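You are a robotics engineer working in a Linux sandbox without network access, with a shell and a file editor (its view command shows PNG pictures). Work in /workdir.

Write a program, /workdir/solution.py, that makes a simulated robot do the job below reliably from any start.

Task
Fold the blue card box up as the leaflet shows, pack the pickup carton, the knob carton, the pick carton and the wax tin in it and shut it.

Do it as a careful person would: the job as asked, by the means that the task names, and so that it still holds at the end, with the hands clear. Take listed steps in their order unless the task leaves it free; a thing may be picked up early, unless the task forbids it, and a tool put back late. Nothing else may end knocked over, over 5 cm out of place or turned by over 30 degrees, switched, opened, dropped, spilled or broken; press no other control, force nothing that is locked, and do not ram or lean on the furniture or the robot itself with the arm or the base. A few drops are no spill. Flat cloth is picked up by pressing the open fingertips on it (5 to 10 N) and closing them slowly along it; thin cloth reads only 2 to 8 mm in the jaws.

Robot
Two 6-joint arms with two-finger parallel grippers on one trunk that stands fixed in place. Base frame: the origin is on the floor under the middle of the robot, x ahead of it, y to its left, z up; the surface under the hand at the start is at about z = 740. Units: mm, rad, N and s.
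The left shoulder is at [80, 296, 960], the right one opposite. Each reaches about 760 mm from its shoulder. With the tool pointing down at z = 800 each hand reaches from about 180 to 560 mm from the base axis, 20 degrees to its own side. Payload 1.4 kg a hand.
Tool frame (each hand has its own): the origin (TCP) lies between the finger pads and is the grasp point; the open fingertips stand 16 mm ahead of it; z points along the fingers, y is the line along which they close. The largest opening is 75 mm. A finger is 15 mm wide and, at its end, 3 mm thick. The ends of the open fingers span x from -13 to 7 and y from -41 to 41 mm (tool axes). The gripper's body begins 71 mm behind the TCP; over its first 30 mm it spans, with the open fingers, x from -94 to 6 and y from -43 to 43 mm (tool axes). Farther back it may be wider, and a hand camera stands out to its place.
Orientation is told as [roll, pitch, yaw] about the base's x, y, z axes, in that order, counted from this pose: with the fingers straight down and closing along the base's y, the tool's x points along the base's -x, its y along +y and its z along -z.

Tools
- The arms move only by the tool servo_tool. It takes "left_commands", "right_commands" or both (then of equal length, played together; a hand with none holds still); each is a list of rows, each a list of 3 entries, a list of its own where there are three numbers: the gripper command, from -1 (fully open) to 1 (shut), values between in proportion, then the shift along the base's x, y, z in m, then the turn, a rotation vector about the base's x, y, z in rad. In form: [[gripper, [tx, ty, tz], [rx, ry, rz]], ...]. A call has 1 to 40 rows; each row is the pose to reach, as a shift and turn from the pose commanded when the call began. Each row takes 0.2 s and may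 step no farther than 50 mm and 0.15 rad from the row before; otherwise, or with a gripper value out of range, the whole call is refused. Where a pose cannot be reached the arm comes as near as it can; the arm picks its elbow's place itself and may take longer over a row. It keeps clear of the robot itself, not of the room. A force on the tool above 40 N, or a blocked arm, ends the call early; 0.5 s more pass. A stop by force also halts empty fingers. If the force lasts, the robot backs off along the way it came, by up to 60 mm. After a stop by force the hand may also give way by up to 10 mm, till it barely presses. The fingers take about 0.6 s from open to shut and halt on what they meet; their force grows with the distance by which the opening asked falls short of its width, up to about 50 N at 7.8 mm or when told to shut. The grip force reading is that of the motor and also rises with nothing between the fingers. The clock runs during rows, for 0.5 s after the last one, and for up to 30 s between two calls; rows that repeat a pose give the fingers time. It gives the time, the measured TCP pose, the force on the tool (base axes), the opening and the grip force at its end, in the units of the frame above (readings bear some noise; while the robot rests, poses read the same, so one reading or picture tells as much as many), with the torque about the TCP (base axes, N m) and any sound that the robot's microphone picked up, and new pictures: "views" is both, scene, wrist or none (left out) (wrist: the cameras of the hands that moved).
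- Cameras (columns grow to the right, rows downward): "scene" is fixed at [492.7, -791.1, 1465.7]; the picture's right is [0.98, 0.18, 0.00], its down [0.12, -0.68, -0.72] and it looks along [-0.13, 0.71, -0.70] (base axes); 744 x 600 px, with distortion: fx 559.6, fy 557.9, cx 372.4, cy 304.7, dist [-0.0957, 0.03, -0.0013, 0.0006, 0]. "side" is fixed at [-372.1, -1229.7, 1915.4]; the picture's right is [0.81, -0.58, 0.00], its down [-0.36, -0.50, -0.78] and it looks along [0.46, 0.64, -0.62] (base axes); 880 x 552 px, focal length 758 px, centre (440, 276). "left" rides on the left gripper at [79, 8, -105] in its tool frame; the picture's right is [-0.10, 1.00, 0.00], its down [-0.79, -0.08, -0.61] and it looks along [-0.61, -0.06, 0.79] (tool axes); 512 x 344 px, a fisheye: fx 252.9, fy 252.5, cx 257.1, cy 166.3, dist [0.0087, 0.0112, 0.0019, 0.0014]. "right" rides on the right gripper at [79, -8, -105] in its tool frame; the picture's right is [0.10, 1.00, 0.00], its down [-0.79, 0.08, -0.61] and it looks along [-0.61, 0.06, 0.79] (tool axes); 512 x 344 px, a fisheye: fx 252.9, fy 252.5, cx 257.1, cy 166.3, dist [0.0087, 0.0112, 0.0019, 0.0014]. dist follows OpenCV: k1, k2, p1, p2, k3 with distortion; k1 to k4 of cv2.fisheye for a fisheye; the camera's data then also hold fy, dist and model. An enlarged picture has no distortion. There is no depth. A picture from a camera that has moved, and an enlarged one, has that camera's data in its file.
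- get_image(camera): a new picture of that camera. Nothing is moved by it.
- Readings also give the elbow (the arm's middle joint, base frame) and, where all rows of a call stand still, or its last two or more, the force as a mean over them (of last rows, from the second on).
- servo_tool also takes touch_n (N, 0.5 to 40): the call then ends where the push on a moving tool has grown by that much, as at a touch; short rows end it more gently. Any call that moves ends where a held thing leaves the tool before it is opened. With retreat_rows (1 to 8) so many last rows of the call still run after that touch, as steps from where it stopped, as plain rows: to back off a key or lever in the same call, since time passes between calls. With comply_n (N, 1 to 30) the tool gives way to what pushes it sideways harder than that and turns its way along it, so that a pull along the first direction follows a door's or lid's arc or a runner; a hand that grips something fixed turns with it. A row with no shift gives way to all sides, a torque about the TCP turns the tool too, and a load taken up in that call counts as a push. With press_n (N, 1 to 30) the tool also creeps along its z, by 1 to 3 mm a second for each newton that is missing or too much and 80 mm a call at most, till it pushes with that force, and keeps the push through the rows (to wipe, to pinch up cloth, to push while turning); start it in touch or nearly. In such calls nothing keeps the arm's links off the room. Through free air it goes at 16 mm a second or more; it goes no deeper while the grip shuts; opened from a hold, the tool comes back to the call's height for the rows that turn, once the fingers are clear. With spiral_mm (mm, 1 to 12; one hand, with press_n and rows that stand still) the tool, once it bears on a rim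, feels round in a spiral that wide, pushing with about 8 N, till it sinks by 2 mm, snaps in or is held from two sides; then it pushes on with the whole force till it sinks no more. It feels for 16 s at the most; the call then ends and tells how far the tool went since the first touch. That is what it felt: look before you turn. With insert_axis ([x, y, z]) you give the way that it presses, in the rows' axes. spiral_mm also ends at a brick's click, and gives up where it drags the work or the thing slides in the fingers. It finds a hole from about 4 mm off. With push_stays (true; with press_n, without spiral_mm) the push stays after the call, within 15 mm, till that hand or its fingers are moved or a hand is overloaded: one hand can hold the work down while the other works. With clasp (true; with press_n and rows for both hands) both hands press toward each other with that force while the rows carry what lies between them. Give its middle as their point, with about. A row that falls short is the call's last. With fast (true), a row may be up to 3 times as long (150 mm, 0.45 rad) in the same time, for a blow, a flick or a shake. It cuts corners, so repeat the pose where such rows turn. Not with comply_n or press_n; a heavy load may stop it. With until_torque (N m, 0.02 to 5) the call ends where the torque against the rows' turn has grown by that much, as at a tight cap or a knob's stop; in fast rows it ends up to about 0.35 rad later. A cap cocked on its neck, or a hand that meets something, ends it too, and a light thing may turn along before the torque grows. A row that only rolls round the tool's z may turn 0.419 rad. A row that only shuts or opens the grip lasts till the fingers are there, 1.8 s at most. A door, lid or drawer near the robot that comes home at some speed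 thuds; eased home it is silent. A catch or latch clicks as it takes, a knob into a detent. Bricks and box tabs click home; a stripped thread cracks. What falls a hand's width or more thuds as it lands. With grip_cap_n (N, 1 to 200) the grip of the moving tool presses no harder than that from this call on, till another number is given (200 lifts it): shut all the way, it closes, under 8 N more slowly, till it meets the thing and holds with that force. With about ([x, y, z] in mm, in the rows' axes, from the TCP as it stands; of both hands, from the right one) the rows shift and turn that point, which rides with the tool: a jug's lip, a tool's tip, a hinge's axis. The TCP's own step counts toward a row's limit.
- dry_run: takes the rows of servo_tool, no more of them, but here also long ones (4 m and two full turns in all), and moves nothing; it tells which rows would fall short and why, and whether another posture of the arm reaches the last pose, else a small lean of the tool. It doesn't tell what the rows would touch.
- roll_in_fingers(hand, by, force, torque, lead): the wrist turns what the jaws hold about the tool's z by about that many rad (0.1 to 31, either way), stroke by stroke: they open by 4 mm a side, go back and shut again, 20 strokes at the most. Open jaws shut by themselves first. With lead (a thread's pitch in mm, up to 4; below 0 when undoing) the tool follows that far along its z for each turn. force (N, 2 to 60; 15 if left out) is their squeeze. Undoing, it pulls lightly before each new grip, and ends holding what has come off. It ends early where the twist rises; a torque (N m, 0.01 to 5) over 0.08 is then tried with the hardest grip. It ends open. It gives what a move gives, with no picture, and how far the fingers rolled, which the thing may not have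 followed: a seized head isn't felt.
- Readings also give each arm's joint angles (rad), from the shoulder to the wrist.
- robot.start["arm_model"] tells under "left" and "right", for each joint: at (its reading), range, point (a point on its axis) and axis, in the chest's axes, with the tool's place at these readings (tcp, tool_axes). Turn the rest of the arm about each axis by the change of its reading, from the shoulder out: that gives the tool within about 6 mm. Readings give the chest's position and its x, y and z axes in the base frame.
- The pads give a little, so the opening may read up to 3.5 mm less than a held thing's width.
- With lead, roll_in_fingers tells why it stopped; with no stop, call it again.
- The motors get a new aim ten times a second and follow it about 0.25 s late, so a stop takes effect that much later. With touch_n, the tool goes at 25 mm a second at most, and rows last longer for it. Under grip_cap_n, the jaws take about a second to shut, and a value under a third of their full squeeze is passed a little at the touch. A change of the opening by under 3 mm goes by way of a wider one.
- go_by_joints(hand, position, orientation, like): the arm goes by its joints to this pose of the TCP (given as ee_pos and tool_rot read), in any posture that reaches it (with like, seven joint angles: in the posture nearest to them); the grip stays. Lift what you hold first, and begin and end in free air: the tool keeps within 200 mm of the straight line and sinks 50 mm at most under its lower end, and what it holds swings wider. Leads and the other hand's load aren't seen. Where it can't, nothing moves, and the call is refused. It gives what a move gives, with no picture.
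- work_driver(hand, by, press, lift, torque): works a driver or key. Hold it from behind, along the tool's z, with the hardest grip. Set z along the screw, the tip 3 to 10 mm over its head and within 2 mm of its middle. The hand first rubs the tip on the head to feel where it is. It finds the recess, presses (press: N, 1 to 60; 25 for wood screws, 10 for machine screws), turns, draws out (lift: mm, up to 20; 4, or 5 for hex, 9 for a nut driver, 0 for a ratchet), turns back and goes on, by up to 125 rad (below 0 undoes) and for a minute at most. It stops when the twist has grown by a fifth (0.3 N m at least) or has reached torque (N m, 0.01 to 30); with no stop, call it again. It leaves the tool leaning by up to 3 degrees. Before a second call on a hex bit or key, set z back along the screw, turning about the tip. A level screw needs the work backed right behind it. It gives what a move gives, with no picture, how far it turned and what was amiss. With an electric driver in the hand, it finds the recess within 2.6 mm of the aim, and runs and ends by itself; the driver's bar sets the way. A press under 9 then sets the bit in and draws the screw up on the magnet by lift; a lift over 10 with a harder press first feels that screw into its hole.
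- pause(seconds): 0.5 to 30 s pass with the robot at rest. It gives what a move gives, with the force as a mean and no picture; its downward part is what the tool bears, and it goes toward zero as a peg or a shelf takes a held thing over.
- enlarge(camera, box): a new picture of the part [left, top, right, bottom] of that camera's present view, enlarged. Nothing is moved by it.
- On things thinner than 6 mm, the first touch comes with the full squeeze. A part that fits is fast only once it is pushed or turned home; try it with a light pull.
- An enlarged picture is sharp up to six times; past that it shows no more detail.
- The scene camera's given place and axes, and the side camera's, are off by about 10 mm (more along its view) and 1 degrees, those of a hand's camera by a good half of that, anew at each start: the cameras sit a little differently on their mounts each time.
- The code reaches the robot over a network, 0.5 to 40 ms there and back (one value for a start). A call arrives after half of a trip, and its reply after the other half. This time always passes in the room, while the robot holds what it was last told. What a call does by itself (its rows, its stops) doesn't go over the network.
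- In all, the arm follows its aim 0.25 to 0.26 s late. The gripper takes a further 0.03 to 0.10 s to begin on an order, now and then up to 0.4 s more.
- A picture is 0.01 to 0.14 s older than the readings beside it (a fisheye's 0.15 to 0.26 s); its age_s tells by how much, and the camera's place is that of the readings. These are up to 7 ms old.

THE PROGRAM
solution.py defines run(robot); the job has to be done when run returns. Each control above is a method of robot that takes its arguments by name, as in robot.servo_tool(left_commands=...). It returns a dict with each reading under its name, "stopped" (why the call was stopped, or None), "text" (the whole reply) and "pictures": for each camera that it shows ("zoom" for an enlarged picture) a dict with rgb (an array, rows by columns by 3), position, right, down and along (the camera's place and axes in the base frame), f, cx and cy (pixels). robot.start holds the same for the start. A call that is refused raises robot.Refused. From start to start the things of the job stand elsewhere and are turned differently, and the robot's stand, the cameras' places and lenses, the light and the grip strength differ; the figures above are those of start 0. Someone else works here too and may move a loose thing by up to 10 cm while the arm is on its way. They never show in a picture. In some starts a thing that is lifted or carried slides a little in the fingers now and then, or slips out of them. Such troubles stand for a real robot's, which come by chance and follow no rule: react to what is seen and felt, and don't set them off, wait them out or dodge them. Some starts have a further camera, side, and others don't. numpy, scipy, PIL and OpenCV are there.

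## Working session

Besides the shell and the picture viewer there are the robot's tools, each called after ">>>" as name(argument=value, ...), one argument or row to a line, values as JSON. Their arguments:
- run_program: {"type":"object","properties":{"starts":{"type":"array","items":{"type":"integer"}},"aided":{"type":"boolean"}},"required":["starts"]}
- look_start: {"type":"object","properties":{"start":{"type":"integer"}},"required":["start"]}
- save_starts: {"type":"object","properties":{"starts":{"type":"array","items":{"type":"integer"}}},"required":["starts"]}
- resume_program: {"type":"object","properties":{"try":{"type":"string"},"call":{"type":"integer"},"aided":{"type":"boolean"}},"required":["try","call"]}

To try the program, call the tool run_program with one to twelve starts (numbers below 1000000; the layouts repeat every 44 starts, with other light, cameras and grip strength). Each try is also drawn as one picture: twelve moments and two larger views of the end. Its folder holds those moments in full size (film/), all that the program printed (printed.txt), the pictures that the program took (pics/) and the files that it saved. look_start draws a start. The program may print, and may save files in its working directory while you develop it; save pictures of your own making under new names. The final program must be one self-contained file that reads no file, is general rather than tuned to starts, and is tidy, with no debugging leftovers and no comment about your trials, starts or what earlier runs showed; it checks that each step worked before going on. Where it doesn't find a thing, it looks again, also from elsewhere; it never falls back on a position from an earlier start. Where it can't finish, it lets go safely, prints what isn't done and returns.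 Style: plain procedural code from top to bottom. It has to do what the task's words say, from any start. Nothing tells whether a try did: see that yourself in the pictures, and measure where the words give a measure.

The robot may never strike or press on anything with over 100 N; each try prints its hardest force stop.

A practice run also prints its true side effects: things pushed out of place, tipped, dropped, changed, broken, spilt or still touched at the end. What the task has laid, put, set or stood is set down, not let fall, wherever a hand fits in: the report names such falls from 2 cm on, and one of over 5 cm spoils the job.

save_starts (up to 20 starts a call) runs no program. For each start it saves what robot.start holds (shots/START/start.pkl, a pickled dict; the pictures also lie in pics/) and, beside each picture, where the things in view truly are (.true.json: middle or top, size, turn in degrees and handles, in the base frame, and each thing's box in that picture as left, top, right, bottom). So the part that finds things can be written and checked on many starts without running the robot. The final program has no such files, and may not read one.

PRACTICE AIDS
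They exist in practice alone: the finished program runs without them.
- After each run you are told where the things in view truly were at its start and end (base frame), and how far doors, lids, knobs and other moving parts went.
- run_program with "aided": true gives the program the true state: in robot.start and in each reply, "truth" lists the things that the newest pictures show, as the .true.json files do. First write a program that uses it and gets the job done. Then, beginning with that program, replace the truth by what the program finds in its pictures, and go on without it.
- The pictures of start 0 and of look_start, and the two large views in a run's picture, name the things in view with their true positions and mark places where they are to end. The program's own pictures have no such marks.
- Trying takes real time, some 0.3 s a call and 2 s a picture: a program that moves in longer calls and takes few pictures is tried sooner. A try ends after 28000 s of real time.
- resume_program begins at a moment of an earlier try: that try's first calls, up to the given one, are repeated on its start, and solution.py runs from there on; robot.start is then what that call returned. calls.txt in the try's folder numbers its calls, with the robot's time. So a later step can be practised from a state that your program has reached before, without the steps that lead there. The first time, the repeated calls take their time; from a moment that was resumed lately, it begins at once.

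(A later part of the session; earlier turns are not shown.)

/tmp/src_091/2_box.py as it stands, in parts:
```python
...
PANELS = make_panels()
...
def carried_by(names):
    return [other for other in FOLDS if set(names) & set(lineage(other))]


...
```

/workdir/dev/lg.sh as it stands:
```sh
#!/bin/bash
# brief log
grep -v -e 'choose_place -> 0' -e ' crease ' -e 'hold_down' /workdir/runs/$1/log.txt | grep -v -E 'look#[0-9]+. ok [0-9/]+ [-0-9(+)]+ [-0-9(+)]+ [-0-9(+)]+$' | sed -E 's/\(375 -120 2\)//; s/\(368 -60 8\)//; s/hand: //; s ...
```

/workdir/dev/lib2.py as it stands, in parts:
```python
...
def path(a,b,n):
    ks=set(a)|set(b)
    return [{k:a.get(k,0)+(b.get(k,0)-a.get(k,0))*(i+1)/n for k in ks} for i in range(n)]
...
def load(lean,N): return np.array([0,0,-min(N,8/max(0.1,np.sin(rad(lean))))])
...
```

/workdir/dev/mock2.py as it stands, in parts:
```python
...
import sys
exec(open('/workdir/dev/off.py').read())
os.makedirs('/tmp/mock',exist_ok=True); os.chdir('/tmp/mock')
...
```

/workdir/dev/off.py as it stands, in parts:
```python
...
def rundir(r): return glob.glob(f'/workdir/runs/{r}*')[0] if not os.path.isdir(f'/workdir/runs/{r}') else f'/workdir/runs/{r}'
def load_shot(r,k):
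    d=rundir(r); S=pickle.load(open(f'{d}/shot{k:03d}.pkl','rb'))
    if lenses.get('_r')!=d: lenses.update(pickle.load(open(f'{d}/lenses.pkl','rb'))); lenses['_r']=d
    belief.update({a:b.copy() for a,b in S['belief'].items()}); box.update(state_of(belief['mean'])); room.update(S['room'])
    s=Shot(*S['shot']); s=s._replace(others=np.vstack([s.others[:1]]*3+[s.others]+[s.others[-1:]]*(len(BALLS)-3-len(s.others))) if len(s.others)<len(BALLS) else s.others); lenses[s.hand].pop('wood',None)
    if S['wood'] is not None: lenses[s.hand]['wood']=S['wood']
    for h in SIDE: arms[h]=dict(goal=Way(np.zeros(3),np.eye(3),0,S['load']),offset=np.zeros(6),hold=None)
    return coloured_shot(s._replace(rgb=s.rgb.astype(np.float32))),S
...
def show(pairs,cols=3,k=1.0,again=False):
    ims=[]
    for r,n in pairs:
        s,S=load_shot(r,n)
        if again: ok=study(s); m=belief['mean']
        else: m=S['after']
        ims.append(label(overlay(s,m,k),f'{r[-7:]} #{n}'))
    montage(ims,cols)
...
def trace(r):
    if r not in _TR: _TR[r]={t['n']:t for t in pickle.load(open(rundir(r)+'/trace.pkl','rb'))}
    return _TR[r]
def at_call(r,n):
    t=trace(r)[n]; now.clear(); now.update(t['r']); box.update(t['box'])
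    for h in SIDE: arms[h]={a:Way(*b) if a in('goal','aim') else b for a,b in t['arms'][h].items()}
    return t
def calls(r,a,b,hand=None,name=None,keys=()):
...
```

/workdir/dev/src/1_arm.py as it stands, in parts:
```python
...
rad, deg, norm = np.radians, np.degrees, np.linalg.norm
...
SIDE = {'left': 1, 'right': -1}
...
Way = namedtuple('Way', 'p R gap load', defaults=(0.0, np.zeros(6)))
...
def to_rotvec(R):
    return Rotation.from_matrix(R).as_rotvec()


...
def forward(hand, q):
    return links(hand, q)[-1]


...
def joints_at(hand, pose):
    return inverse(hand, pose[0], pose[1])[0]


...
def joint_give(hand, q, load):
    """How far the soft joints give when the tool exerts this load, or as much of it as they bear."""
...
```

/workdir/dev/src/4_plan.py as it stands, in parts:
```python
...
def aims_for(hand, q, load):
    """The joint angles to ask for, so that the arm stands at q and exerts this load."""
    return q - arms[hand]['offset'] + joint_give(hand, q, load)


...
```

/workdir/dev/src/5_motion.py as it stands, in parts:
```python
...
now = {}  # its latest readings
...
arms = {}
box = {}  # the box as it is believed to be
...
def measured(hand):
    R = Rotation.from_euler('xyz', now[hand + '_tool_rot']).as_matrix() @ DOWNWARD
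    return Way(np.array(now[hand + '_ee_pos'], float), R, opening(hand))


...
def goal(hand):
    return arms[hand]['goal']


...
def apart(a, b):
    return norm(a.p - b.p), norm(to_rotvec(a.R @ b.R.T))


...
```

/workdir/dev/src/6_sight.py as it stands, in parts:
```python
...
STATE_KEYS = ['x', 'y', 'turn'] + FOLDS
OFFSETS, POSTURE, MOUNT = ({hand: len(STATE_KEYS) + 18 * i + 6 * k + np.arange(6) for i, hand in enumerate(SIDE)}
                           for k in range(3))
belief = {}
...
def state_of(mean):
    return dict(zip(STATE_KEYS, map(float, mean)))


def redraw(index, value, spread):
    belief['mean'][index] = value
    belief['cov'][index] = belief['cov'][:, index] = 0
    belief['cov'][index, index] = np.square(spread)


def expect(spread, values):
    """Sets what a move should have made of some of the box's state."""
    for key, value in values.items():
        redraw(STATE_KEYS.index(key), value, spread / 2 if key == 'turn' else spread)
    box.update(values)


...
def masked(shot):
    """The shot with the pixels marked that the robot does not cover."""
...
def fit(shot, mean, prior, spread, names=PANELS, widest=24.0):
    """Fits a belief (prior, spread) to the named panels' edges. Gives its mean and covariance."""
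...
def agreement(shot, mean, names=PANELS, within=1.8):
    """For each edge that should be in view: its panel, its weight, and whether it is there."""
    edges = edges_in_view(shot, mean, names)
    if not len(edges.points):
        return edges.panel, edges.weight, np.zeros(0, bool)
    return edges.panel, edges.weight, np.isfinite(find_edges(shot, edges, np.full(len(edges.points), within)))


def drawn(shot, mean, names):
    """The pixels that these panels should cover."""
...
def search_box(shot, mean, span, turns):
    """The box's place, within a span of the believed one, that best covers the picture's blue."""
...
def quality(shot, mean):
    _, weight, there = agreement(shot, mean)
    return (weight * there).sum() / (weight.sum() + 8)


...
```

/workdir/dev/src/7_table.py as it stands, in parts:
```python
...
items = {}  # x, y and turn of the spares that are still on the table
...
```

View /tmp/m.png

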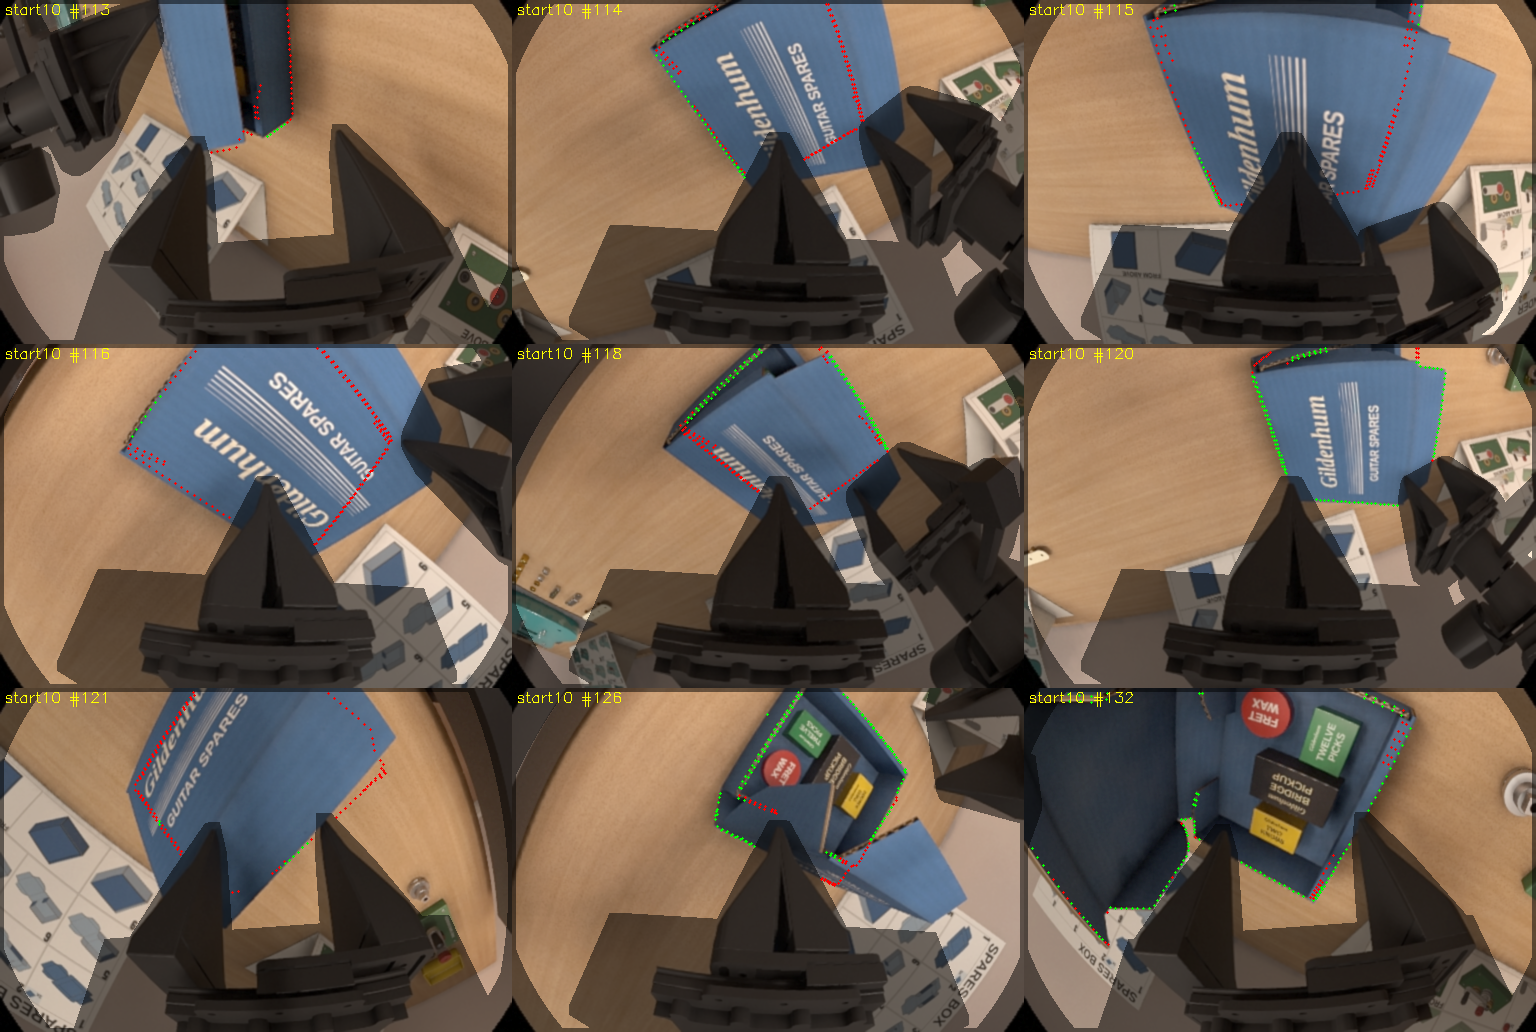

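```bash
cd /workdir/dev; cat ed.py; cat > /tmp/t1.py <<'EOF'
exec(open('/workdir/dev/off.py').read())
LID = [STATE_KEYS.index(name) for name in ('back', 'lid', 'flap')]
def coverage(shot, mean, evidence):
    return evidence[drawn(shot, mean, PANELS) > 0].sum()
def find_lid(shot, prior):
    """Seeks the angles of the back wall, the lid and the flap together, and then the box's place."""
    moved, evidence = carried_by(['back']), (np.clip(4 * shot.blue, 0, 2) - 1) * shot.seen
    cov, found = belief['cov'].copy(), []
    cov[LID, LID] = 6 ** 2
    def posed(mean, angles):
        trial = mean.copy()
        trial[LID] = angles
        return trial
    grid = [(back, lid, flap) for back in range(10, 91, 8) for lid in range(0, 92, 7) for flap in (45, 88)]
    start = prior
    for moving in (False, True, True):
        if moving:
            start = start.copy()
            start[:3] = search_box(shot, start, 110, 30)
            if len(found) == 4: cov = cov + np.diag(np.r_[30, 30, 10, np.zeros(len(prior) - 3)] ** 2)
        beside = evidence * (1 - drawn(shot, start, set(PANELS) - set(moved)))
        ranked = sorted(grid, key=lambda angles: -beside[drawn(shot, posed(start, angles), moved) > 0].sum())
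        for angles in ranked[:4]:
            mean = fit(shot, posed(start, angles), posed(start, angles), cov)[0]
            found.append((quality(shot, mean) - 0.1 * moving, mean, posed(start, angles), cov))
        start = posed(start, ranked[0])
        best = max(found, key=lambda option: option[0])
        if best[0] > 0.7: break
    return best
import sys
for n in range(114,155):
    shot,S=load_shot('094_start10',n); T=S['T']
    full={}
    for m in range(n,100,-1):
        for k,v in pickle.load(open(rundir('094_start10')+f'/shot{m:03d}.pkl','rb'))['T'].items(): full.setdefault(k,v)
    ref=pickle.load(open(rundir('094_start10')+'/shot112.pkl','rb'))
    belief['mean'][:]=ref['after']; belief['cov']=ref['belief']['cov'].copy(); box.update(state_of(belief['mean']))
    expect(6,dict(x=full['x']+6,y=full['y']+8,turn=full['turn']+1)); expect(15,dict(back=90,lid=90,flap=88))
    for h in SIDE: redraw(POSTURE[h],0,0.3)
    shot=masked(shot); t=time.time()
    q,mean,_,_=find_lid(shot,belief['mean'].copy())
    print(n,shot.hand[0],f'{q:.2f}',f'{agreement(shot,mean)[1].sum():.0f}',mean[:3]-[full['x']+6,full['y']+8,full['turn']+1],mean[LID],[round(full[k]) for k in ('back','lid','flap')],f'{time.time()-t:.1f}s',flush=True)
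EOF
python3 /tmp/t1.py
```

```text
import re
def sub(f,old,new,count=1):
    p=f'/workdir/dev/src/{f}.py' if f[0].isdigit() else f; s=open(p).read()
    assert s.count(old)>=1,('missing',f,old[:60]); assert count!=1 or s.count(old)==1,('many',f,old[:60])
    open(p,'w').write(s.replace(old,new))
def fn(f,name,new):
    """replace a top-level def"""
    p=f'/workdir/dev/src/{f}.py'; s=open(p).read()
    m=re.search(rf'^def {name}\(.*?(?=^\S|\Z)',s,re.S|re.M) if False else None
    i=s.index(f'\ndef {name}(')+1; m=re.compile(r'\n\n\n(?=\S)|\n+\Z').search(s,i)
    j=m.start(); new=new.strip('\n')
    open(p,'w').write(s[:i]+new+s[j:] if new else s[:i]+s[m.end():])
114 r 0.68 36 [-2.8 -1.9  0.3] [91.6 59.1 41.4] [87, 66, 39] 1.5s
115 r 0.62 35 [-1.   1.2  0.3] [86.8 64.8 41. ] [86, 66, 39] 1.6s
116 r 0.76 25 [-0.5  2.8  0.3] [83.3 68.2 40.5] [85, 67, 39] 0.4s
117 r 0.76 35 [-0.4  2.7 -0.1] [82.7 68.  41.4] [85, 67, 39] 0.4s
118 r 0.74 86 [-0.2  2.2  0.3] [85.2 66.1 39.9] [85, 67, 39] 0.4s
119 r 0.64 31 [-1.6  1.8 -0. ] [82.8 68.4 45. ] [85, 67, 39] 1.5s
120 r 0.86 81 [-1.2  1.2  0.7] [83.2 68.  38.1] [85, 67, 39] 0.4s
121 l 0.80 31 [-2.4  1.6  0.4] [72.2 57.7 42.9] [85, 56, 39] 0.3s
122 l 0.73 122 [-1.8  4.3  2.3] [40.4 57.5 50.3] [85, 50, 48] 0.4s
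123 l 0.73 148 [ 0.   1.2 -0.3] [49.1 50.4 51.2] [51, 50, 48] 0.4s
124 r 0.50 100 [-1.9  0.8  0.4] [51.3 65.5 88. ] [47, 70, 53] 1.6s
125 l 0.67 62 [-1.1  1.8  1.2] [44.2 75.1 48.5] [48, 71, 51] 1.5s
126 r 0.89 145 [-2.1  2.3  0.2] [52.  48.5 49.3] [51, 50, 48] 0.4s
127 r 0.73 35 [-6.7  0.5  1.2] [64.8 59.2 45.5] [65, 59, 48] 0.4s
128 r 0.72 30 [-2.1 -0.8  0.6] [56.5 54.7 45. ] [57, 55, 48] 0.4s
129 r 0.84 41 [-4.  -1.6  1. ] [62.5 49.  48. ] [57, 55, 47] 0.4s
130 r 0.79 38 [-3.1  1.9  0.4] [49.3 51.3 45.8] [51, 50, 47] 0.4s
131 r 0.72 66 [-3.2  4.7  0.2] [47.5 53.6 43.9] [51, 50, 47] 1.0s
132 l 0.68 136 [-3.4 -0.1  0.8] [47.8 51.9 50. ] [51, 50, 47] 1.8s
133 l 0.70 178 [-6.5  2.   0.8] [42.6 60.3 46.6] [51, 50, 47] 0.4s
134 r 0.46 28 [-2.6  2.   0.7] [82.  7. 88.] [51, 50, 47] 1.6s
135 r 0.70 144 [-2.8  1.   0.7] [49.3 52.9 44.8] [51, 50, 47] 1.8s
136 r 0.46 82 [-2.   0.6  0.4] [82.2  0.1 45. ] [51, 50, 47] 1.8s
137 l 0.49 92 [-3.3  0.7  0.4] [41.3 61.6 45. ] [51, 50, 47] 2.3s
138 l 0.41 101 [-2.8  0.4  0.9] [38.2 63.5 45. ] [51, 50, 47] 2.1s
139 r 0.73 74 [-2.7  0.8  0.4] [51.5 50.  46.9] [51, 50, 47] 0.6s
140 r 0.88 116 [-4.   1.1  0.4] [54.  46.1 51. ] [51, 50, 47] 0.6s
141 r 0.53 73 [-2.8  1.8  0.7] [81.   6.4 45. ] [51, 50, 47] 1.9s
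142 r 0.84 172 [-5.5 -0.7  0.6] [55.5 44.7 50.2] [51, 50, 47] 0.6s
143 r 0.48 44 [-3.4  0.5  0.2] [62.1 33.  45. ] [51, 50, 47] 2.0s
144 r 0.57 41 [-0.9 -0.4  0.1] [41.9 55.7 44.3] [47, 50, 47] 2.0s
145 r 0.64 85 [-0.  -0.8  0.4] [45.  52.7 47.4] [47, 50, 47] 2.2s
146 r 0.71 160 [-3.4 -0.1  0.8] [44.  52.5 45. ] [47, 50, 47] 0.6s
147 l 0.63 96 [-1.5  3.9  0.3] [40.2 51.4 40.5] [47, 50, 47] 2.2s
148 r 0.58 48 [-1.3  0.6 -0.5] [57.1 35.1 45.8] [47, 50, 47] 2.0s
149 l 0.36 62 [-2.7  3.1  1.1] [80.7 49.9 47.8] [76, 56, 47] 2.1s
150 r 0.65 18 [-2.1  0.8 -0.3] [57.8 49.  88. ] [54, 50, 79] 2.2s
151 r 0.68 54 [-2.8  0.  -0.8] [56.4 52.1 79.2] [55, 53, 79] 2.2s
152 r 0.63 19 [-0.5 -0.3  0.2] [54.  59.5 85. ] [52, 52, 79] 1.9s
153 l 0.55 145 [2.1 1.2 0.6] [42.1 61.  87.1] [52, 52, 79] 1.9s
154 l 0.63 150 [-0.9 -2.4  1.1] [50.3 42.8 44.5] [47, 48, 110] 2.0s
```

```bash
cd /workdir/dev; ./lg.sh 094_start10 | sed -n '1,/== 8/p'
```

```text
 373 718 == 5 the wings and the flap cpu 0
 373 718 fold wing+ 89 164 170 
 373 718 move_box 
 376 729 look#63r ok 73/96 384(+6) -61(+9) 8(+2) WT=90/94 IW=90/86
 385 739 look#64r ok 76/96 366(+5) -59(+10) 8(+1) IW=90/87
 385 739 make_room -> P(15 {right, flip: 1, along: 0, pitch: 3} None) 4s
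 385 739 lift wing+ right {right, flip: 1, along: 0, pitch: 3}
 403 766 look#66r ok 33/37 367(+7) -62(+7) 8(+2) W+=11?/15
 405 772 look#67r ok 155/174 367(+7) -60(+9) 8(+2) W+=13
 405 772 bend wing+ 164 
 405 772 make_room -> P(12 {right, flip: -1, along: 0, pitch: 0} (-30, -155)) 1s
 423 802 overbend 5 calls 6N true 166
 427 812 look#70r ok 82/86 368(+7) -64(+6) 7(+1) W+=96/96
 427 812 fold wing- 89 164 170 
 427 812 make_room -> P(14 {right, flip: -1, along: 0, pitch: 3} None) 3s
 428 822 lift wing- right {right, flip: -1, along: 0, pitch: 3}
 449 856 look#72r ok 34/39 367(+7) -63(+7) 7(+1) W-=21/18
 449 856 bend wing- 164 
 449 856 make_room -> P(12 {right, flip: -1, along: 0, pitch: -12} (0, -185)) 3s
 452 870 look#73l ok 32/36 367(+7) -63(+7) 7(+1) W-=21/18
 455 872 STOP stopped in row 7 (left hand): the arm was blocked (hand on something outside); the commanded pose is now the measured one
 457 876 !! Setback stopped in row 7 (left hand): the arm was blocked (hand on something outside); the commanded pose is now the measured one
 457 876 back_off
 462 882 bend wing- 164 
 464 885 look#74l ok 142/179 369(+9) -62(+10) 8(+2) W-=21/18
 464 885 make_room -> P(12 {right, flip: -1, along: 0, pitch: -12} (0, -185)) 4s
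 466 891 look#75l ok 37/40 369(+9) -64(+8) 8(+2) W-=22/18
 468 892 STOP stopped in row 7 (left hand): the arm was blocked (hand on something outside); the commanded pose is now the measured one
 470 896 !! Setback stopped in row 7 (left hand): the arm was blocked (hand on something outside); the commanded pose is now the measured one
 470 896 back_off
 475 902 bend wing- 164 
 477 906 make_room -> P(12 {right, flip: -1, along: 0, pitch: -12} (0, -185)) 3s
 479 913 look#77l ok 39/39 368(+7) -67(+8) 8(+1) W-=21/18
 483 920 look#78r ok 69/71 368(+7) -68(+8) 8(+1) W-=21/18
 494 932 overbend 6 calls 5N true 166
 498 941 look#79r ok 83/85 369(+6) -68(+8) 8(+1) W-=97/96
 498 941 fold flap 52 103 115 
 498 941 make_room -> P(19 {right, flip: -1, along: 0, pitch: 3} None) 1s
 499 947 lift flap right {right, flip: -1, along: 0, pitch: 3}
 517 977 look#81r ok 50/59 368(+6) -68(+7) 8(+1) FL=4/2
 517 977 make_room -> P(19 {right, flip: -1, along: 0, pitch: 3} None) 1s
 517 977 lift flap right {right, flip: -1, along: 0, pitch: -3}
 535 1005 look#83r ok 53/53 369(+4) -68(+5) 8(+1) FL=15/16 W+=96/85
 535 1005 bend flap 103 
 535 1005 make_room -> P(17 {right, flip: -1, along: 0, pitch: 0} (0, -155)) 1s
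 537 1013 look#84l ok 84/94 369(+4) -67(+6) 8(+1) W+=96/85
 541 1021 look#85r ok 97/106 370(+5) -67(+7) 8(+1) W+=96/85
 547 1029 overbend 3 calls 3N true 94
 551 1039 look#86r ok 89/104 370(+4) -68(+5) 8(+1) FL=55/53 W+=95/85
 551 1039 == 6 the back wall cpu 25
 551 1039 swing_back
 551 1039 make_room -> P(14 None None) 0s
 554 1049 look#87l ok 104/115 371(+5) -67(+6) 8(+1) W+=90
 566 1070 look#89r ok 121/136 372(+7) -69(+5) 8(+1) BW=15/15 LID=-0 FL=54/53
 566 1070 == 7 packing cpu 26
 566 1070 pack pickup carton
 566 1070 pick_up pickup carton {left, yaw: 0, pitch: -12}
 568 1075 look#90l BAD 2/29 372(+7) -69(+5) 8(+1) W+=88/85
 568 1075 item pickup carton 0.90 [530. 135. 2.] [522. 118. 753. 1.]
 574 1082 put_down pickup carton {left, yaw: 0, pitch: -12} . 3
 584 1096 item pickup carton 0.91 [376. -61. 98.] [369. -59. 756. -83.]
 584 1096 pack knob carton
 584 1096 pick_up knob carton {left, yaw: 180, pitch: -21}
 586 1098 item knob carton 0.98 [425. 174. 106.] [425. 165. 752. 104.]
 590 1104 put_down knob carton {left, yaw: 180, pitch: -21} . 3
 600 1116 item knob carton 0.91 [431. -50. 97.] [426. -58. 755. 97.]
 600 1116 pack pick carton
 600 1116 pick_up pick carton {left, yaw: 180, pitch: 0}
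 602 1119 look#96l BAD 1/17 371(+4) -63(+10) 8(+2)
 602 1119 item pick carton 0.88 [286. 177. 105.] [286. 168. 749. 104.]
 608 1127 put_down pick carton {left, yaw: 180, pitch: 0} . 3
 616 1138 item pick carton 0.98 [321. -40. 7.] [ 314. -49. 752. -174.]
 616 1138 pack wax tin
 616 1138 put_aside wax tin
 616 1138 pick_up wax tin {left, yaw: 330, pitch: 12}
 618 1142 item wax tin 0.88 [380. 552. -4.] [196. 181. 749. 152.]
 618 1142 !! Setback the wax tin has been moved
 618 1142 back_off
 623 1147 pack wax tin
 626 1152 pick_up wax tin {left, yaw: 60, pitch: 0}
 628 1158 item wax tin 0.00 None [196. 181. 749. 152.]
 628 1158 sight wax tin
 630 1164 look#102l BAD 1/30 372(+5) -64(+9) 7(+1)
 630 1164 item wax tin 0.00 None [196. 181. 749. 152.]
 632 1168 item wax tin 0.84 [191. 172. 26.] [196. 181. 749. 152.]
 632 1168 !! Setback the wax tin was not in sight
 632 1168 back_off
 636 1173 pack wax tin
 638 1176 put_aside wax tin
 638 1176 pick_up wax tin {left, yaw: 330, pitch: 24}
 640 1181 item wax tin 0.88 [195. 186. 54.] [196. 181. 749. 152.]
 646 1188 put_down wax tin {left, yaw: 330, pitch: 24} . 0
 656 1201 item wax tin 0.92 [289. 172. 21.] [289. 163. 749. 82.]
 657 1204 pick_up wax tin {left, yaw: 330, pitch: 0}
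 659 1208 item wax tin 0.94 [289. 171. 21.] [289. 163. 749. 82.]
 663 1214 put_down wax tin {left, yaw: 330, pitch: 0} . 3
 673 1231 look#110l BAD 37/94 371(+5) -64(+10) 8(+1) BE-=98/84
 673 1231 item wax tin 0.93 [ 319. -104. 17.] [ 315. -109. 752. -83.]
 673 1231 == 8 shutting cpu 32
```

```bash
cd /workdir/dev; python3 -c "
exec(open('off.py').read())
calls('094_start10',453,456,'left'); calls('094_start10',480,484,'left')
for n in (455,468,481):
    t=at_call('094_start10',n); a=arms['left']; m=measured('left'); print(n,deg(to_rotvec(a['aim'].R@m.R.T)),deg(joints_at('left',a['goal'])),deg(joints_at('left',a['aim'])-joints_at('left',m)),deg(joint_give('left',joints_at('left',a['goal']),a['goal'].load)),a['goal'].R[:,2], deg(a['lead']))
t=at_call('094_start10',454); print(now['text'][:300]); t=at_call('094_start10',455); print(now['text'][:900])
s,S=load_shot('094_start10',99); print(S['room'],S['n'])
show([('094_start10',n) for n in (99,100,101,102,103,110)],3,1.0)
"
```

```text
453 l 2 goal [   0.  -185.     8.5] g0 load [0. 0. 0.] err [-3.3 -0.7  0.9] rot [ 0.3  0.1 -0.4] gap 0.0 ff 39.5 F [0.4 0.6 2.2] 
454 l 1 goal [   0.  -185.     8.5] g0 load [0. 0. 0.] err [-1.3  0.1 -0.2] rot [-0.   0.2 -0.1] gap 0.0 ff 39.6 F [-0.8  1.1  2.5] 
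455 l 7 goal [   0.  -185.    -0.5] g0 load [  0.    0.  -10.4] err [ 0.8 -7.9 11.3] rot [-2.2 -0.4 -0.4] gap 0.0 ff 39.8 F [ 1.1 -2.4  1. ] stopped in row 7 (left hand): the arm wa
456 l go_by_joints goal [   0.  -185.    -0.5] g0 load [  0.    0.  -10.4] err [ 0.4 -6.7 10.4] rot [-2.  -0.2 -0.4] gap 0.0 ff 40.0 F [-4.3  8.8  1.7] 
480 l 2 goal [  -0.  -185.     8.5] g0 load [0. 0. 0.] err [-0.4 -0.3  1.4] rot [ 0.1 -0.3 -0.1] gap 0.0 ff 39.7 F [0.1 3.2 2.7] 
481 l 7 goal [  -0.  -185.    -0.5] g0 load [  0.    0.  -10.4] err [-1.3 -0.9  3.6] rot [ 0.1 -0.3  0. ] gap 0.0 ff 39.8 F [-1.5  4.5 12.1] 
484 l 1 goal [   1.  -184.    -0.5] g0 load [ -2.5   0.  -10.4] err [-3.1 -1.4  4.1] rot [-0.1  0.1 -0. ] gap 0.0 ff 39.7 F [2.7 0.2 9.9] 
455 [2.2 1.4 0.8] [54.8 67.9 61.4 10.8 86.7 56. ] [-0.2  0.3  0.7  1.6  0.4  0.3] [ 0.   4.6  2.8  8.7  2.  -1.4] [ 0.3 -0.6 -0.8] [-0.2  0.4  0.6 -0.7 -0.3  0.5]
468 [ 1.7  1.3 -0.1] [54.6 68.4 60.3 11.4 86.5 55.9] [0.3 0.4 0.4 1.3 0.  0.2] [ 0.   4.6  2.8  8.7  2.1 -1.4] [ 0.3 -0.6 -0.8] [ 0.3  0.3  0.4 -0.1 -0.2  0.3]
481 [0.3 0.5 0.2] [54.7 69.1 58.9 12.1 86.6 55.9] [ 0.1 -0.   0.4  0.1 -0.   0.3] [ 0.   4.7  2.8  8.7  2.1 -1.4] [ 0.3 -0.6 -0.8] [ 0.3  0.3  0.2 -0.1  0.3  0.3]
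time: 871.6
left_ee_pos: [367.7, -251.4, 767.9]
left_tool_rot: [-0.656, -0.344, 0.059]
left_wrist_force: [-0.9, 1.0, 2.5]
left_ft_torque: [0.1, -0.02, 0.01]
left_finger_gap: 0.0
left_finger_force: 39.6
left_joint angles: [0.986, 1.157, 0.0, 1.08, 0.18, 1.496, 0.955]
left_elbow: [205.0, 82.0, 1066.1]
time: 874.0
left_ee_pos: [370.4, -258.5, 770.2]
left_tool_rot: [-0.696, -0.356, 0.068]
left_wrist_force: [1.4, -2.2, 1.0]
left_ft_torque: [-0.04, -0.04, 0.04]
left_finger_gap: 0.0
left_finger_force: 39.8
left_joint angles: [0.984, 1.164, 0.0, 1.08, 0.133, 1.485, 0.956]
left_elbow: [205.0, 81.0, 1063.9]
right_ee_pos: [260.0, -410.9, 991.6]
right_tool_rot: [0.019, 0.04, -0.038]
right_wrist_force: [1.0, -0.2, 0.5]
right_ft_torque: [0.03, 0.0, 0.01]
right_finger_gap: 62.0
right_finger_force: 0.0
right_joint angles: [-0.435, 0.028, 0.0, 1.759, 1.4, 1.569, -0.396]
right_elbow: [85.2, -311.0, 1223.9]
left joints allow a turn about the tool's z of: [2.967, -1.047]
chest position: [0.0, -0.1, 960.1]
chest axes: [[1.0, 0.0, 0.0], [0.0, 1.0, 0.0], [0.0, 0.0, 1.0]]
stops so far: 1
stopped in row 7 (left hand): the arm was blocked (hand on something outside); the commanded pose is now the measured on
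{'near': np.float64(156.0), 'far': np.float64(616.0)} 618
```

View /tmp/m.png

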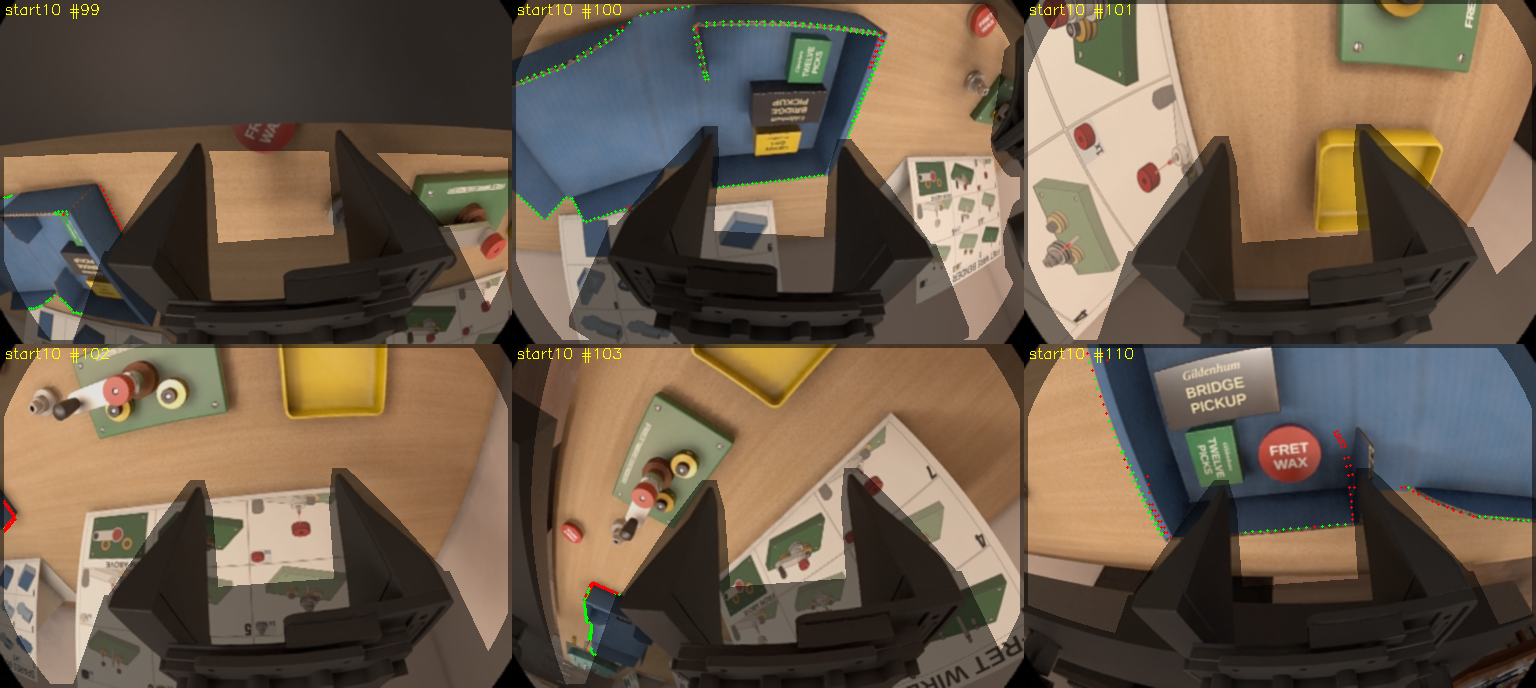

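```bash
cd /workdir/dev; cat > /tmp/t2.py <<'EOF'
exec(open('/workdir/dev/off.py').read())
rows=[]
for d in sorted(glob.glob('/workdir/runs/0[89]*')):
    if not os.path.exists(d+'/trace.pkl'): continue
    r=os.path.basename(d)
    try: tr=trace(r)
    except Exception as e: continue
    for n,t in tr.items():
        if t['name']!='servo_tool': continue
        at_call(r,n)
        for h in SIDE:
            if h+'_commands' in t['k']:
                st=now.get('stopped') or ''
                nxt=tr.get(n+1)
                g=goal(h); q=joints_at(h,g)
                if 'blocked' in st:
                    aim=Way(*forward(h,aims_for(h,q,g.load)+arms[h]['lead'])); at=Way(*forward(h,q-arms[h]['offset']))
                    print('BLOCK',r,n,h,st[:20],t['k'][h+'_commands'],np.round([apart(aim,at)[0],deg(apart(aim,at)[1])],1),deg(joints_at(h,aim)-joints_at(h,at)),g.load[:3])
                elif not st and nxt and t['k'][h+'_commands']<40:
                    aim=Way(*nxt['arms'][h]['aim']); m=measured(h)
                    rows.append((apart(aim,m)[0],deg(apart(aim,m)[1]),r,n,h,deg(joints_at(h,aim)-joints_at(h,m)),g.load[:3]))
for key in (0,1):
    print('top',key)
    for x in sorted(rows,key=lambda x:-x[key])[:10]: print(f'{x[0]:.1f} {x[1]:.1f}',*x[2:])
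EOF
python3 /tmp/t2.py
```

```text
BLOCK 087_start7 41 right stopped in row 13 (r 13 [96.9 18.3] [ 0.4  3.4  3.1 11.5  1.8 -1.8] [ -2.3  -0.3 -13.3]
BLOCK 087_start7 157 right stopped in row 10 (r 11 [4.5 0.8] [-0.3  0.7  0.5 -0.5 -0.4 -0.4] [0. 0. 0.]
BLOCK 091_start5 101 right stopped in row 13 (r 13 [96.9 17.5] [ 0.5  3.   3.2 10.8  0.5 -2.3] [ -2.3  -0.1 -13.3]
BLOCK 091_start5 123 right stopped in row 13 (r 13 [97.1 17.5] [ 0.5  3.   3.2 10.7  0.5 -2.3] [ -2.3  -0.1 -13.3]
BLOCK 091_start7 43 right stopped in row 13 (r 13 [96.5 18.2] [ 0.4  3.3  3.1 11.5  1.8 -1.8] [ -2.3  -0.3 -13.3]
BLOCK 091_start7 82 left stopped in row 9 (le 9 [111.9  18.8] [ 0.3  5.2  3.5  9.7 -3.4  1.9] [  0.   0. -17.]
BLOCK 091_start7 93 left stopped in row 9 (le 9 [112.1  18.8] [ 0.2  5.2  3.5  9.7 -3.5  1.9] [  0.   0. -17.]
BLOCK 091_start7 106 left stopped in row 9 (le 9 [110.5  18.3] [ 0.   5.2  3.6  9.  -3.6  1.8] [  0.   0. -17.]
BLOCK 091_start7 117 left stopped in row 9 (le 9 [112.   18.8] [-0.3  5.2  3.5  9.6 -3.6  1.4] [  0.   0. -17.]
BLOCK 092_start10 534 left stopped in row 8 (le 8 [119.9  18. ] [-0.2  5.8  2.6  9.4  2.4 -1.4] [  0.    0.  -12.4]
BLOCK 092_start10 548 left stopped in row 8 (le 8 [121.1  18.1] [ 0.1  5.9  2.7  9.5  1.8 -1.1] [  0.    0.  -12.4]
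BLOCK 092_start10 562 left stopped in row 8 (le 8 [124.3  18.3] [ 0.   5.8  3.4  9.1  1.8 -1. ] [  0.    0.  -12.4]
BLOCK 092_start10 576 left stopped in row 8 (le 8 [120.8  17.7] [ 0.1  5.7  3.1  8.8  1.9 -1.3] [  0.    0.  -12.4]
BLOCK 092_start10 591 left stopped in row 8 (le 8 [123.3  18.4] [ 0.   5.7  3.1  9.5  2.2 -1.6] [  0.    0.  -12.4]
BLOCK 094_start10 455 left stopped in row 7 (le 7 [111.6  16.5] [-0.2  5.   3.4  8.   1.8 -0.9] [  0.    0.  -10.4]
BLOCK 094_start10 468 left stopped in row 7 (le 7 [111.7  16.8] [ 0.3  4.9  3.2  8.6  1.8 -1. ] [  0.    0.  -10.4]
top 0
578.5 147.5 092_start10 451 left [-72.6 -60.5  66.7  23.6  -3.8  74.5] [0. 0. 0.]
262.1 2.3 092_start10 476 right [ -0.3   9.   56.9 -66.1  -1.7  -1.9] [0. 0. 0.]
254.0 2.1 092_start10 475 right [ -0.3   7.7  55.9 -65.2  -1.   -1.2] [0. 0. 0.]
217.0 2.1 092_start10 473 right [ -0.3  -1.8  52.8 -52.7  -1.   -1.1] [0. 0. 0.]
216.9 2.1 092_start10 474 right [ -0.3  -1.8  52.7 -52.7  -1.   -1.1] [0. 0. 0.]
133.9 19.5 091_start10 99 left [-1.   7.9  4.8  6.6  2.5 -0.2] [  2.2   1.3 -17. ]
132.0 19.1 091_start10 96 left [-0.1  8.   4.5  6.6  0.2  0.3] [  0.   0. -17.]
131.0 20.7 091_start10 143 left [-0.4  7.4  3.7  9.3 -3.   1.2] [  0.   0. -17.]
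130.5 20.6 091_start10 146 left [-1.3  7.4  3.6  9.5 -0.7  1. ] [  2.2   1.3 -17. ]
130.0 10.2 092_start10 439 left [-5.9 11.1  2.6 -3.8 -2.2 -8.6] [  2.5   0.2 -17. ]
top 1
578.5 147.5 092_start10 451 left [-72.6 -60.5  66.7  23.6  -3.8  74.5] [0. 0. 0.]
81.6 30.9 091_start5 458 left [10.4 -9.1  4.4 -7.6 18.6 29.1] [0. 0. 0.]
81.7 30.9 091_start5 457 left [10.4 -9.2  4.5 -7.7 18.5 29.1] [0. 0. 0.]
62.1 27.6 087_start10 143 right [-17.8   4.6   8.9 -11.2 -13.6 -42.9] [0. 0. 0.]
62.0 27.6 087_start10 144 right [-17.8   4.6   8.9 -11.2 -13.6 -42.9] [0. 0. 0.]
58.1 26.8 087_start10 166 right [-16.2  -3.   12.9 -15.2 -13.  -39.4] [0. 0. 0.]
53.2 26.7 087_start10 165 right [ -4.9  -2.7  11.6 -21.7   2.1 -27.7] [0. 0. 0.]
53.1 26.6 087_start10 163 right [ -5.   -2.7  11.6 -21.7   2.  -27.6] [0. 0. 0.]
55.8 26.6 087_start10 160 right [ -3.8   1.   10.3 -24.    3.6 -27.3] [  1.4   0.8 -14.3]
56.0 26.6 087_start10 161 right [ -3.9   1.1  10.3 -24.1   3.5 -27.3] [  1.4   0.8 -14.3]
```

```bash
cd /workdir/dev; cat >> /tmp/t2.py <<'EOF'
print('J4')
good=[x for x in rows if norm(x[6])>8 and np.abs(x[5]).max()<16]
for x in sorted(good,key=lambda x:-abs(x[5][3]))[:25]: print(f'{x[0]:.1f} {x[1]:.1f}',*x[2:], trace(x[2])[x[3]]['k'][x[4]+'_commands'])
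print('pos')
for x in sorted(good,key=lambda x:-abs(x[0]))[:25]: print(f'{x[0]:.1f} {x[1]:.1f}',*x[2:], trace(x[2])[x[3]]['k'][x[4]+'_commands'])
EOF
python3 /tmp/t2.py | sed -n '/J4/,$p'
```

```text
J4
62.6 12.7 092_start7 98 right [  0.4   2.3  -0.6 -13.7  -0.6   2.7] [  2.1   0.8 -13.3] 13
59.2 12.2 087_start0 42 right [  0.3   2.   -0.3 -13.3   2.1   2.7] [  2.1   1.  -13.3] 13
60.7 11.9 094_start10 445 right [  0.4   2.5  -0.8 -13.    0.4   2.3] [  2.3   0.3 -13.3] 13
59.1 11.8 091_start10 42 right [  0.5   2.3  -0.5 -13.   -0.4   2.3] [  2.    1.2 -13.3] 13
60.6 12.0 092_start10 500 right [  0.5   2.5  -0.9 -12.9   0.5   2.6] [  2.3   0.2 -13.3] 13
60.2 11.7 092_start0 42 right [  0.2   2.6  -1.  -12.9   1.6   2.8] [  2.1   1.  -13.3] 13
60.1 11.9 092_start10 42 right [  0.7   2.6  -0.8 -12.8  -0.2   2.7] [  2.    1.2 -13.3] 13
60.4 12.1 091_start0 109 right [  0.4   2.5  -1.1 -12.7  -0.1   2.4] [  2.1   0.9 -13.3] 13
60.6 11.5 091_start5 46 right [  0.1   2.8  -1.  -12.7   1.9   2.7] [  2.1   1.  -13.3] 13
59.0 11.6 091_start0 43 right [  0.2   2.5  -1.1 -12.6   1.9   2.4] [  2.1   1.  -13.3] 13
103.0 19.6 087_start7 64 right [ 0.4  3.7  3.1 12.5  1.4 -2.2] [ -2.3  -0.3 -13.3] 13
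79.2 18.0 092_start10 468 right [  1.6   4.7  -4.2 -11.9   3.   13.9] [  2.3   0.2 -13.3] 24
48.0 19.3 087_start7 176 right [  2.4  -1.5  10.5 -11.6   6.3 -15.5] [  2.2   0.5 -13.3] 13
20.9 6.7 087_start10 67 right [  2.2  -5.9  11.8 -11.6   3.3   2.7] [  1.4   0.8 -14.3] 20
47.8 9.5 087_start10 50 right [  0.3   2.2   0.5 -11.3  -4.3  -1.6] [  2.    1.1 -13.3] 13
20.6 6.5 087_start10 110 right [  2.4  -5.8  11.6 -11.3   3.2   2.6] [  1.4   0.8 -14.3] 20
101.0 18.3 091_start0 198 right [-0.1  3.7  3.3 11.1  2.3 -2.2] [ -2.1  -0.9 -13.3] 13
24.1 6.1 087_start10 89 right [  2.2  -5.8  12.  -11.1   3.4   2.8] [  1.4   0.8 -14.3] 20
112.0 19.4 087_start0 84 right [ 0.3  4.3  3.9 10.9  2.7 -2.9] [ -2.1  -1.  -13.3] 13
90.3 16.8 094_start10 399 right [-0.4  3.3  2.6 10.9  2.6 -2.5] [ -2.3  -0.3 -13.3] 13
124.3 21.1 091_start7 57 left [-0.2  6.4  3.4 10.9 -3.6  1.8] [  0.   0. -17.] 9
21.2 6.5 087_start10 111 right [  2.2  -7.3  12.3 -10.9   2.6   2.6] [  1.4   0.8 -14.3] 1
23.6 5.7 087_start10 133 right [  2.3  -5.8  11.7 -10.8   2.7   2.5] [  1.4   0.8 -14.3] 20
22.1 6.2 087_start10 112 right [  2.4  -7.2  12.2 -10.8   2.1   2.4] [  1.4   0.8 -14.3] 1
96.4 17.6 091_start0 176 right [-0.2  3.4  3.5 10.7  3.4 -2. ] [ -2.1  -0.9 -13.3] 13
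pos
133.9 19.5 091_start10 99 left [-1.   7.9  4.8  6.6  2.5 -0.2] [  2.2   1.3 -17. ] 1
132.0 19.1 091_start10 96 left [-0.1  8.   4.5  6.6  0.2  0.3] [  0.   0. -17.] 9
131.0 20.7 091_start10 143 left [-0.4  7.4  3.7  9.3 -3.   1.2] [  0.   0. -17.] 9
130.5 20.6 091_start10 146 left [-1.3  7.4  3.6  9.5 -0.7  1. ] [  2.2   1.3 -17. ] 1
130.0 10.2 092_start10 439 left [-5.9 11.1  2.6 -3.8 -2.2 -8.6] [  2.5   0.2 -17. ] 1
129.7 20.5 091_start10 164 left [-0.2  6.8  4.2  9.1 -3.2  1.6] [  0.   0. -17.] 9
129.5 18.9 087_start7 132 left [1.6 8.6 5.4 4.8 2.  2.7] [  0.   0. -17.] 9
129.0 20.5 091_start10 167 left [-0.9  6.9  3.9  9.5 -0.9  1.4] [  2.2   1.3 -17. ] 1
128.6 19.0 087_start7 113 left [1.6 8.9 4.7 5.3 1.8 2.5] [  0.   0. -17.] 9
126.8 20.3 091_start0 226 left [-0.   7.   4.1  8.9 -3.   1.7] [  0.   0. -17.] 9
125.8 20.1 091_start0 298 left [-0.2  6.8  4.2  8.8 -2.9  1.7] [  0.   0. -17.] 9
125.6 20.5 091_start0 347 left [-0.3  6.9  3.6  9.7 -2.6  1.7] [  0.   0. -17.] 9
125.4 18.4 087_start7 94 left [1.6 9.  4.5 4.8 1.8 2.4] [  0.   0. -17.] 9
124.9 19.9 091_start0 251 left [-0.2  7.   4.   8.7 -3.   1.7] [  0.   0. -17.] 9
124.8 19.8 091_start0 229 left [-0.9  6.9  4.1  8.8 -0.9  1.2] [  2.3   1.  -17. ] 1
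124.3 21.1 091_start7 57 left [-0.2  6.4  3.4 10.9 -3.6  1.8] [  0.   0. -17.] 9
123.8 10.4 092_start10 435 left [-5.2 10.8  2.6 -3.5 -3.5 -8.6] [  0.   0. -17.] 9
123.7 19.7 091_start0 301 left [-1.1  6.8  3.9  8.9 -0.7  1.4] [  2.3   1.  -17. ] 1
123.6 20.0 091_start0 350 left [-1.1  6.9  3.6  9.5 -0.3  1.3] [  2.3   1.  -17. ] 1
123.4 19.6 091_start0 274 left [-0.4  7.   4.1  8.3 -3.2  1.1] [  0.   0. -17.] 9
123.2 17.5 094_start10 414 left [-0.8  7.   3.7  6.2 -5.3  1.3] [  2.5   0.3 -17. ] 1
123.1 18.2 087_start7 135 left [1.  8.7 4.8 4.3 3.9 2.3] [  2.5   0.2 -17. ] 1
123.1 19.7 091_start0 323 left [-0.3  7.1  3.5  8.7 -3.2  1.5] [  0.   0. -17.] 9
123.0 19.5 091_start0 254 left [-1.1  6.9  4.   8.4 -0.7  1.3] [  2.3   1.  -17. ] 1
122.3 19.6 091_start0 146 left [ 0.7  7.2  3.9  8.5  0.8 -0.6] [ -2.3  -1.  -17. ] 1
```

```bash
cd /workdir/dev; cat >> /tmp/t2.py <<'EOF'
print('FF')
import matplotlib; matplotlib.use('Agg'); import matplotlib.pyplot as plt
pts=[]
for x in rows:
    if norm(x[6])>3 and np.abs(x[5]).max()<16 and x[0]>50:
        at_call(x[2],x[3]); a=Way(*trace(x[2])[x[3]+1]['arms'][x[4]]['aim']); d=a.p-measured(x[4]).p
        F=np.array(now[x[4]+'_wrist_force']); pts.append((x[0],x[1],norm(F),-F@d/norm(d),norm(x[6]),trace(x[2])[x[3]]['k'][x[4]+'_commands']))
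pts=np.array(pts); f,ax=plt.subplots(1,2,figsize=(13,5.5))
ax[0].scatter(pts[:,0],pts[:,2],c=pts[:,5]>1,s=9); ax[0].set_xlabel('lag'); ax[0].set_ylabel('|F|'); ax[0].grid()
ax[1].scatter(pts[:,0],pts[:,3],c=pts[:,5]>1,s=9); ax[1].set_ylabel('F along'); ax[1].grid(); plt.savefig('/tmp/m.png',dpi=80)
EOF
python3 /tmp/t2.py | sed -n '/FF/,$p'
```

```text
FFTraceback (most recent call last):
  File "/tmp/t2.py", line 31, in <module>
    import matplotlib; matplotlib.use('Agg'); import matplotlib.pyplot as plt
    ^^^^^^^^^^^^^^^^^
ModuleNotFoundError: No module named 'matplotlib'
```

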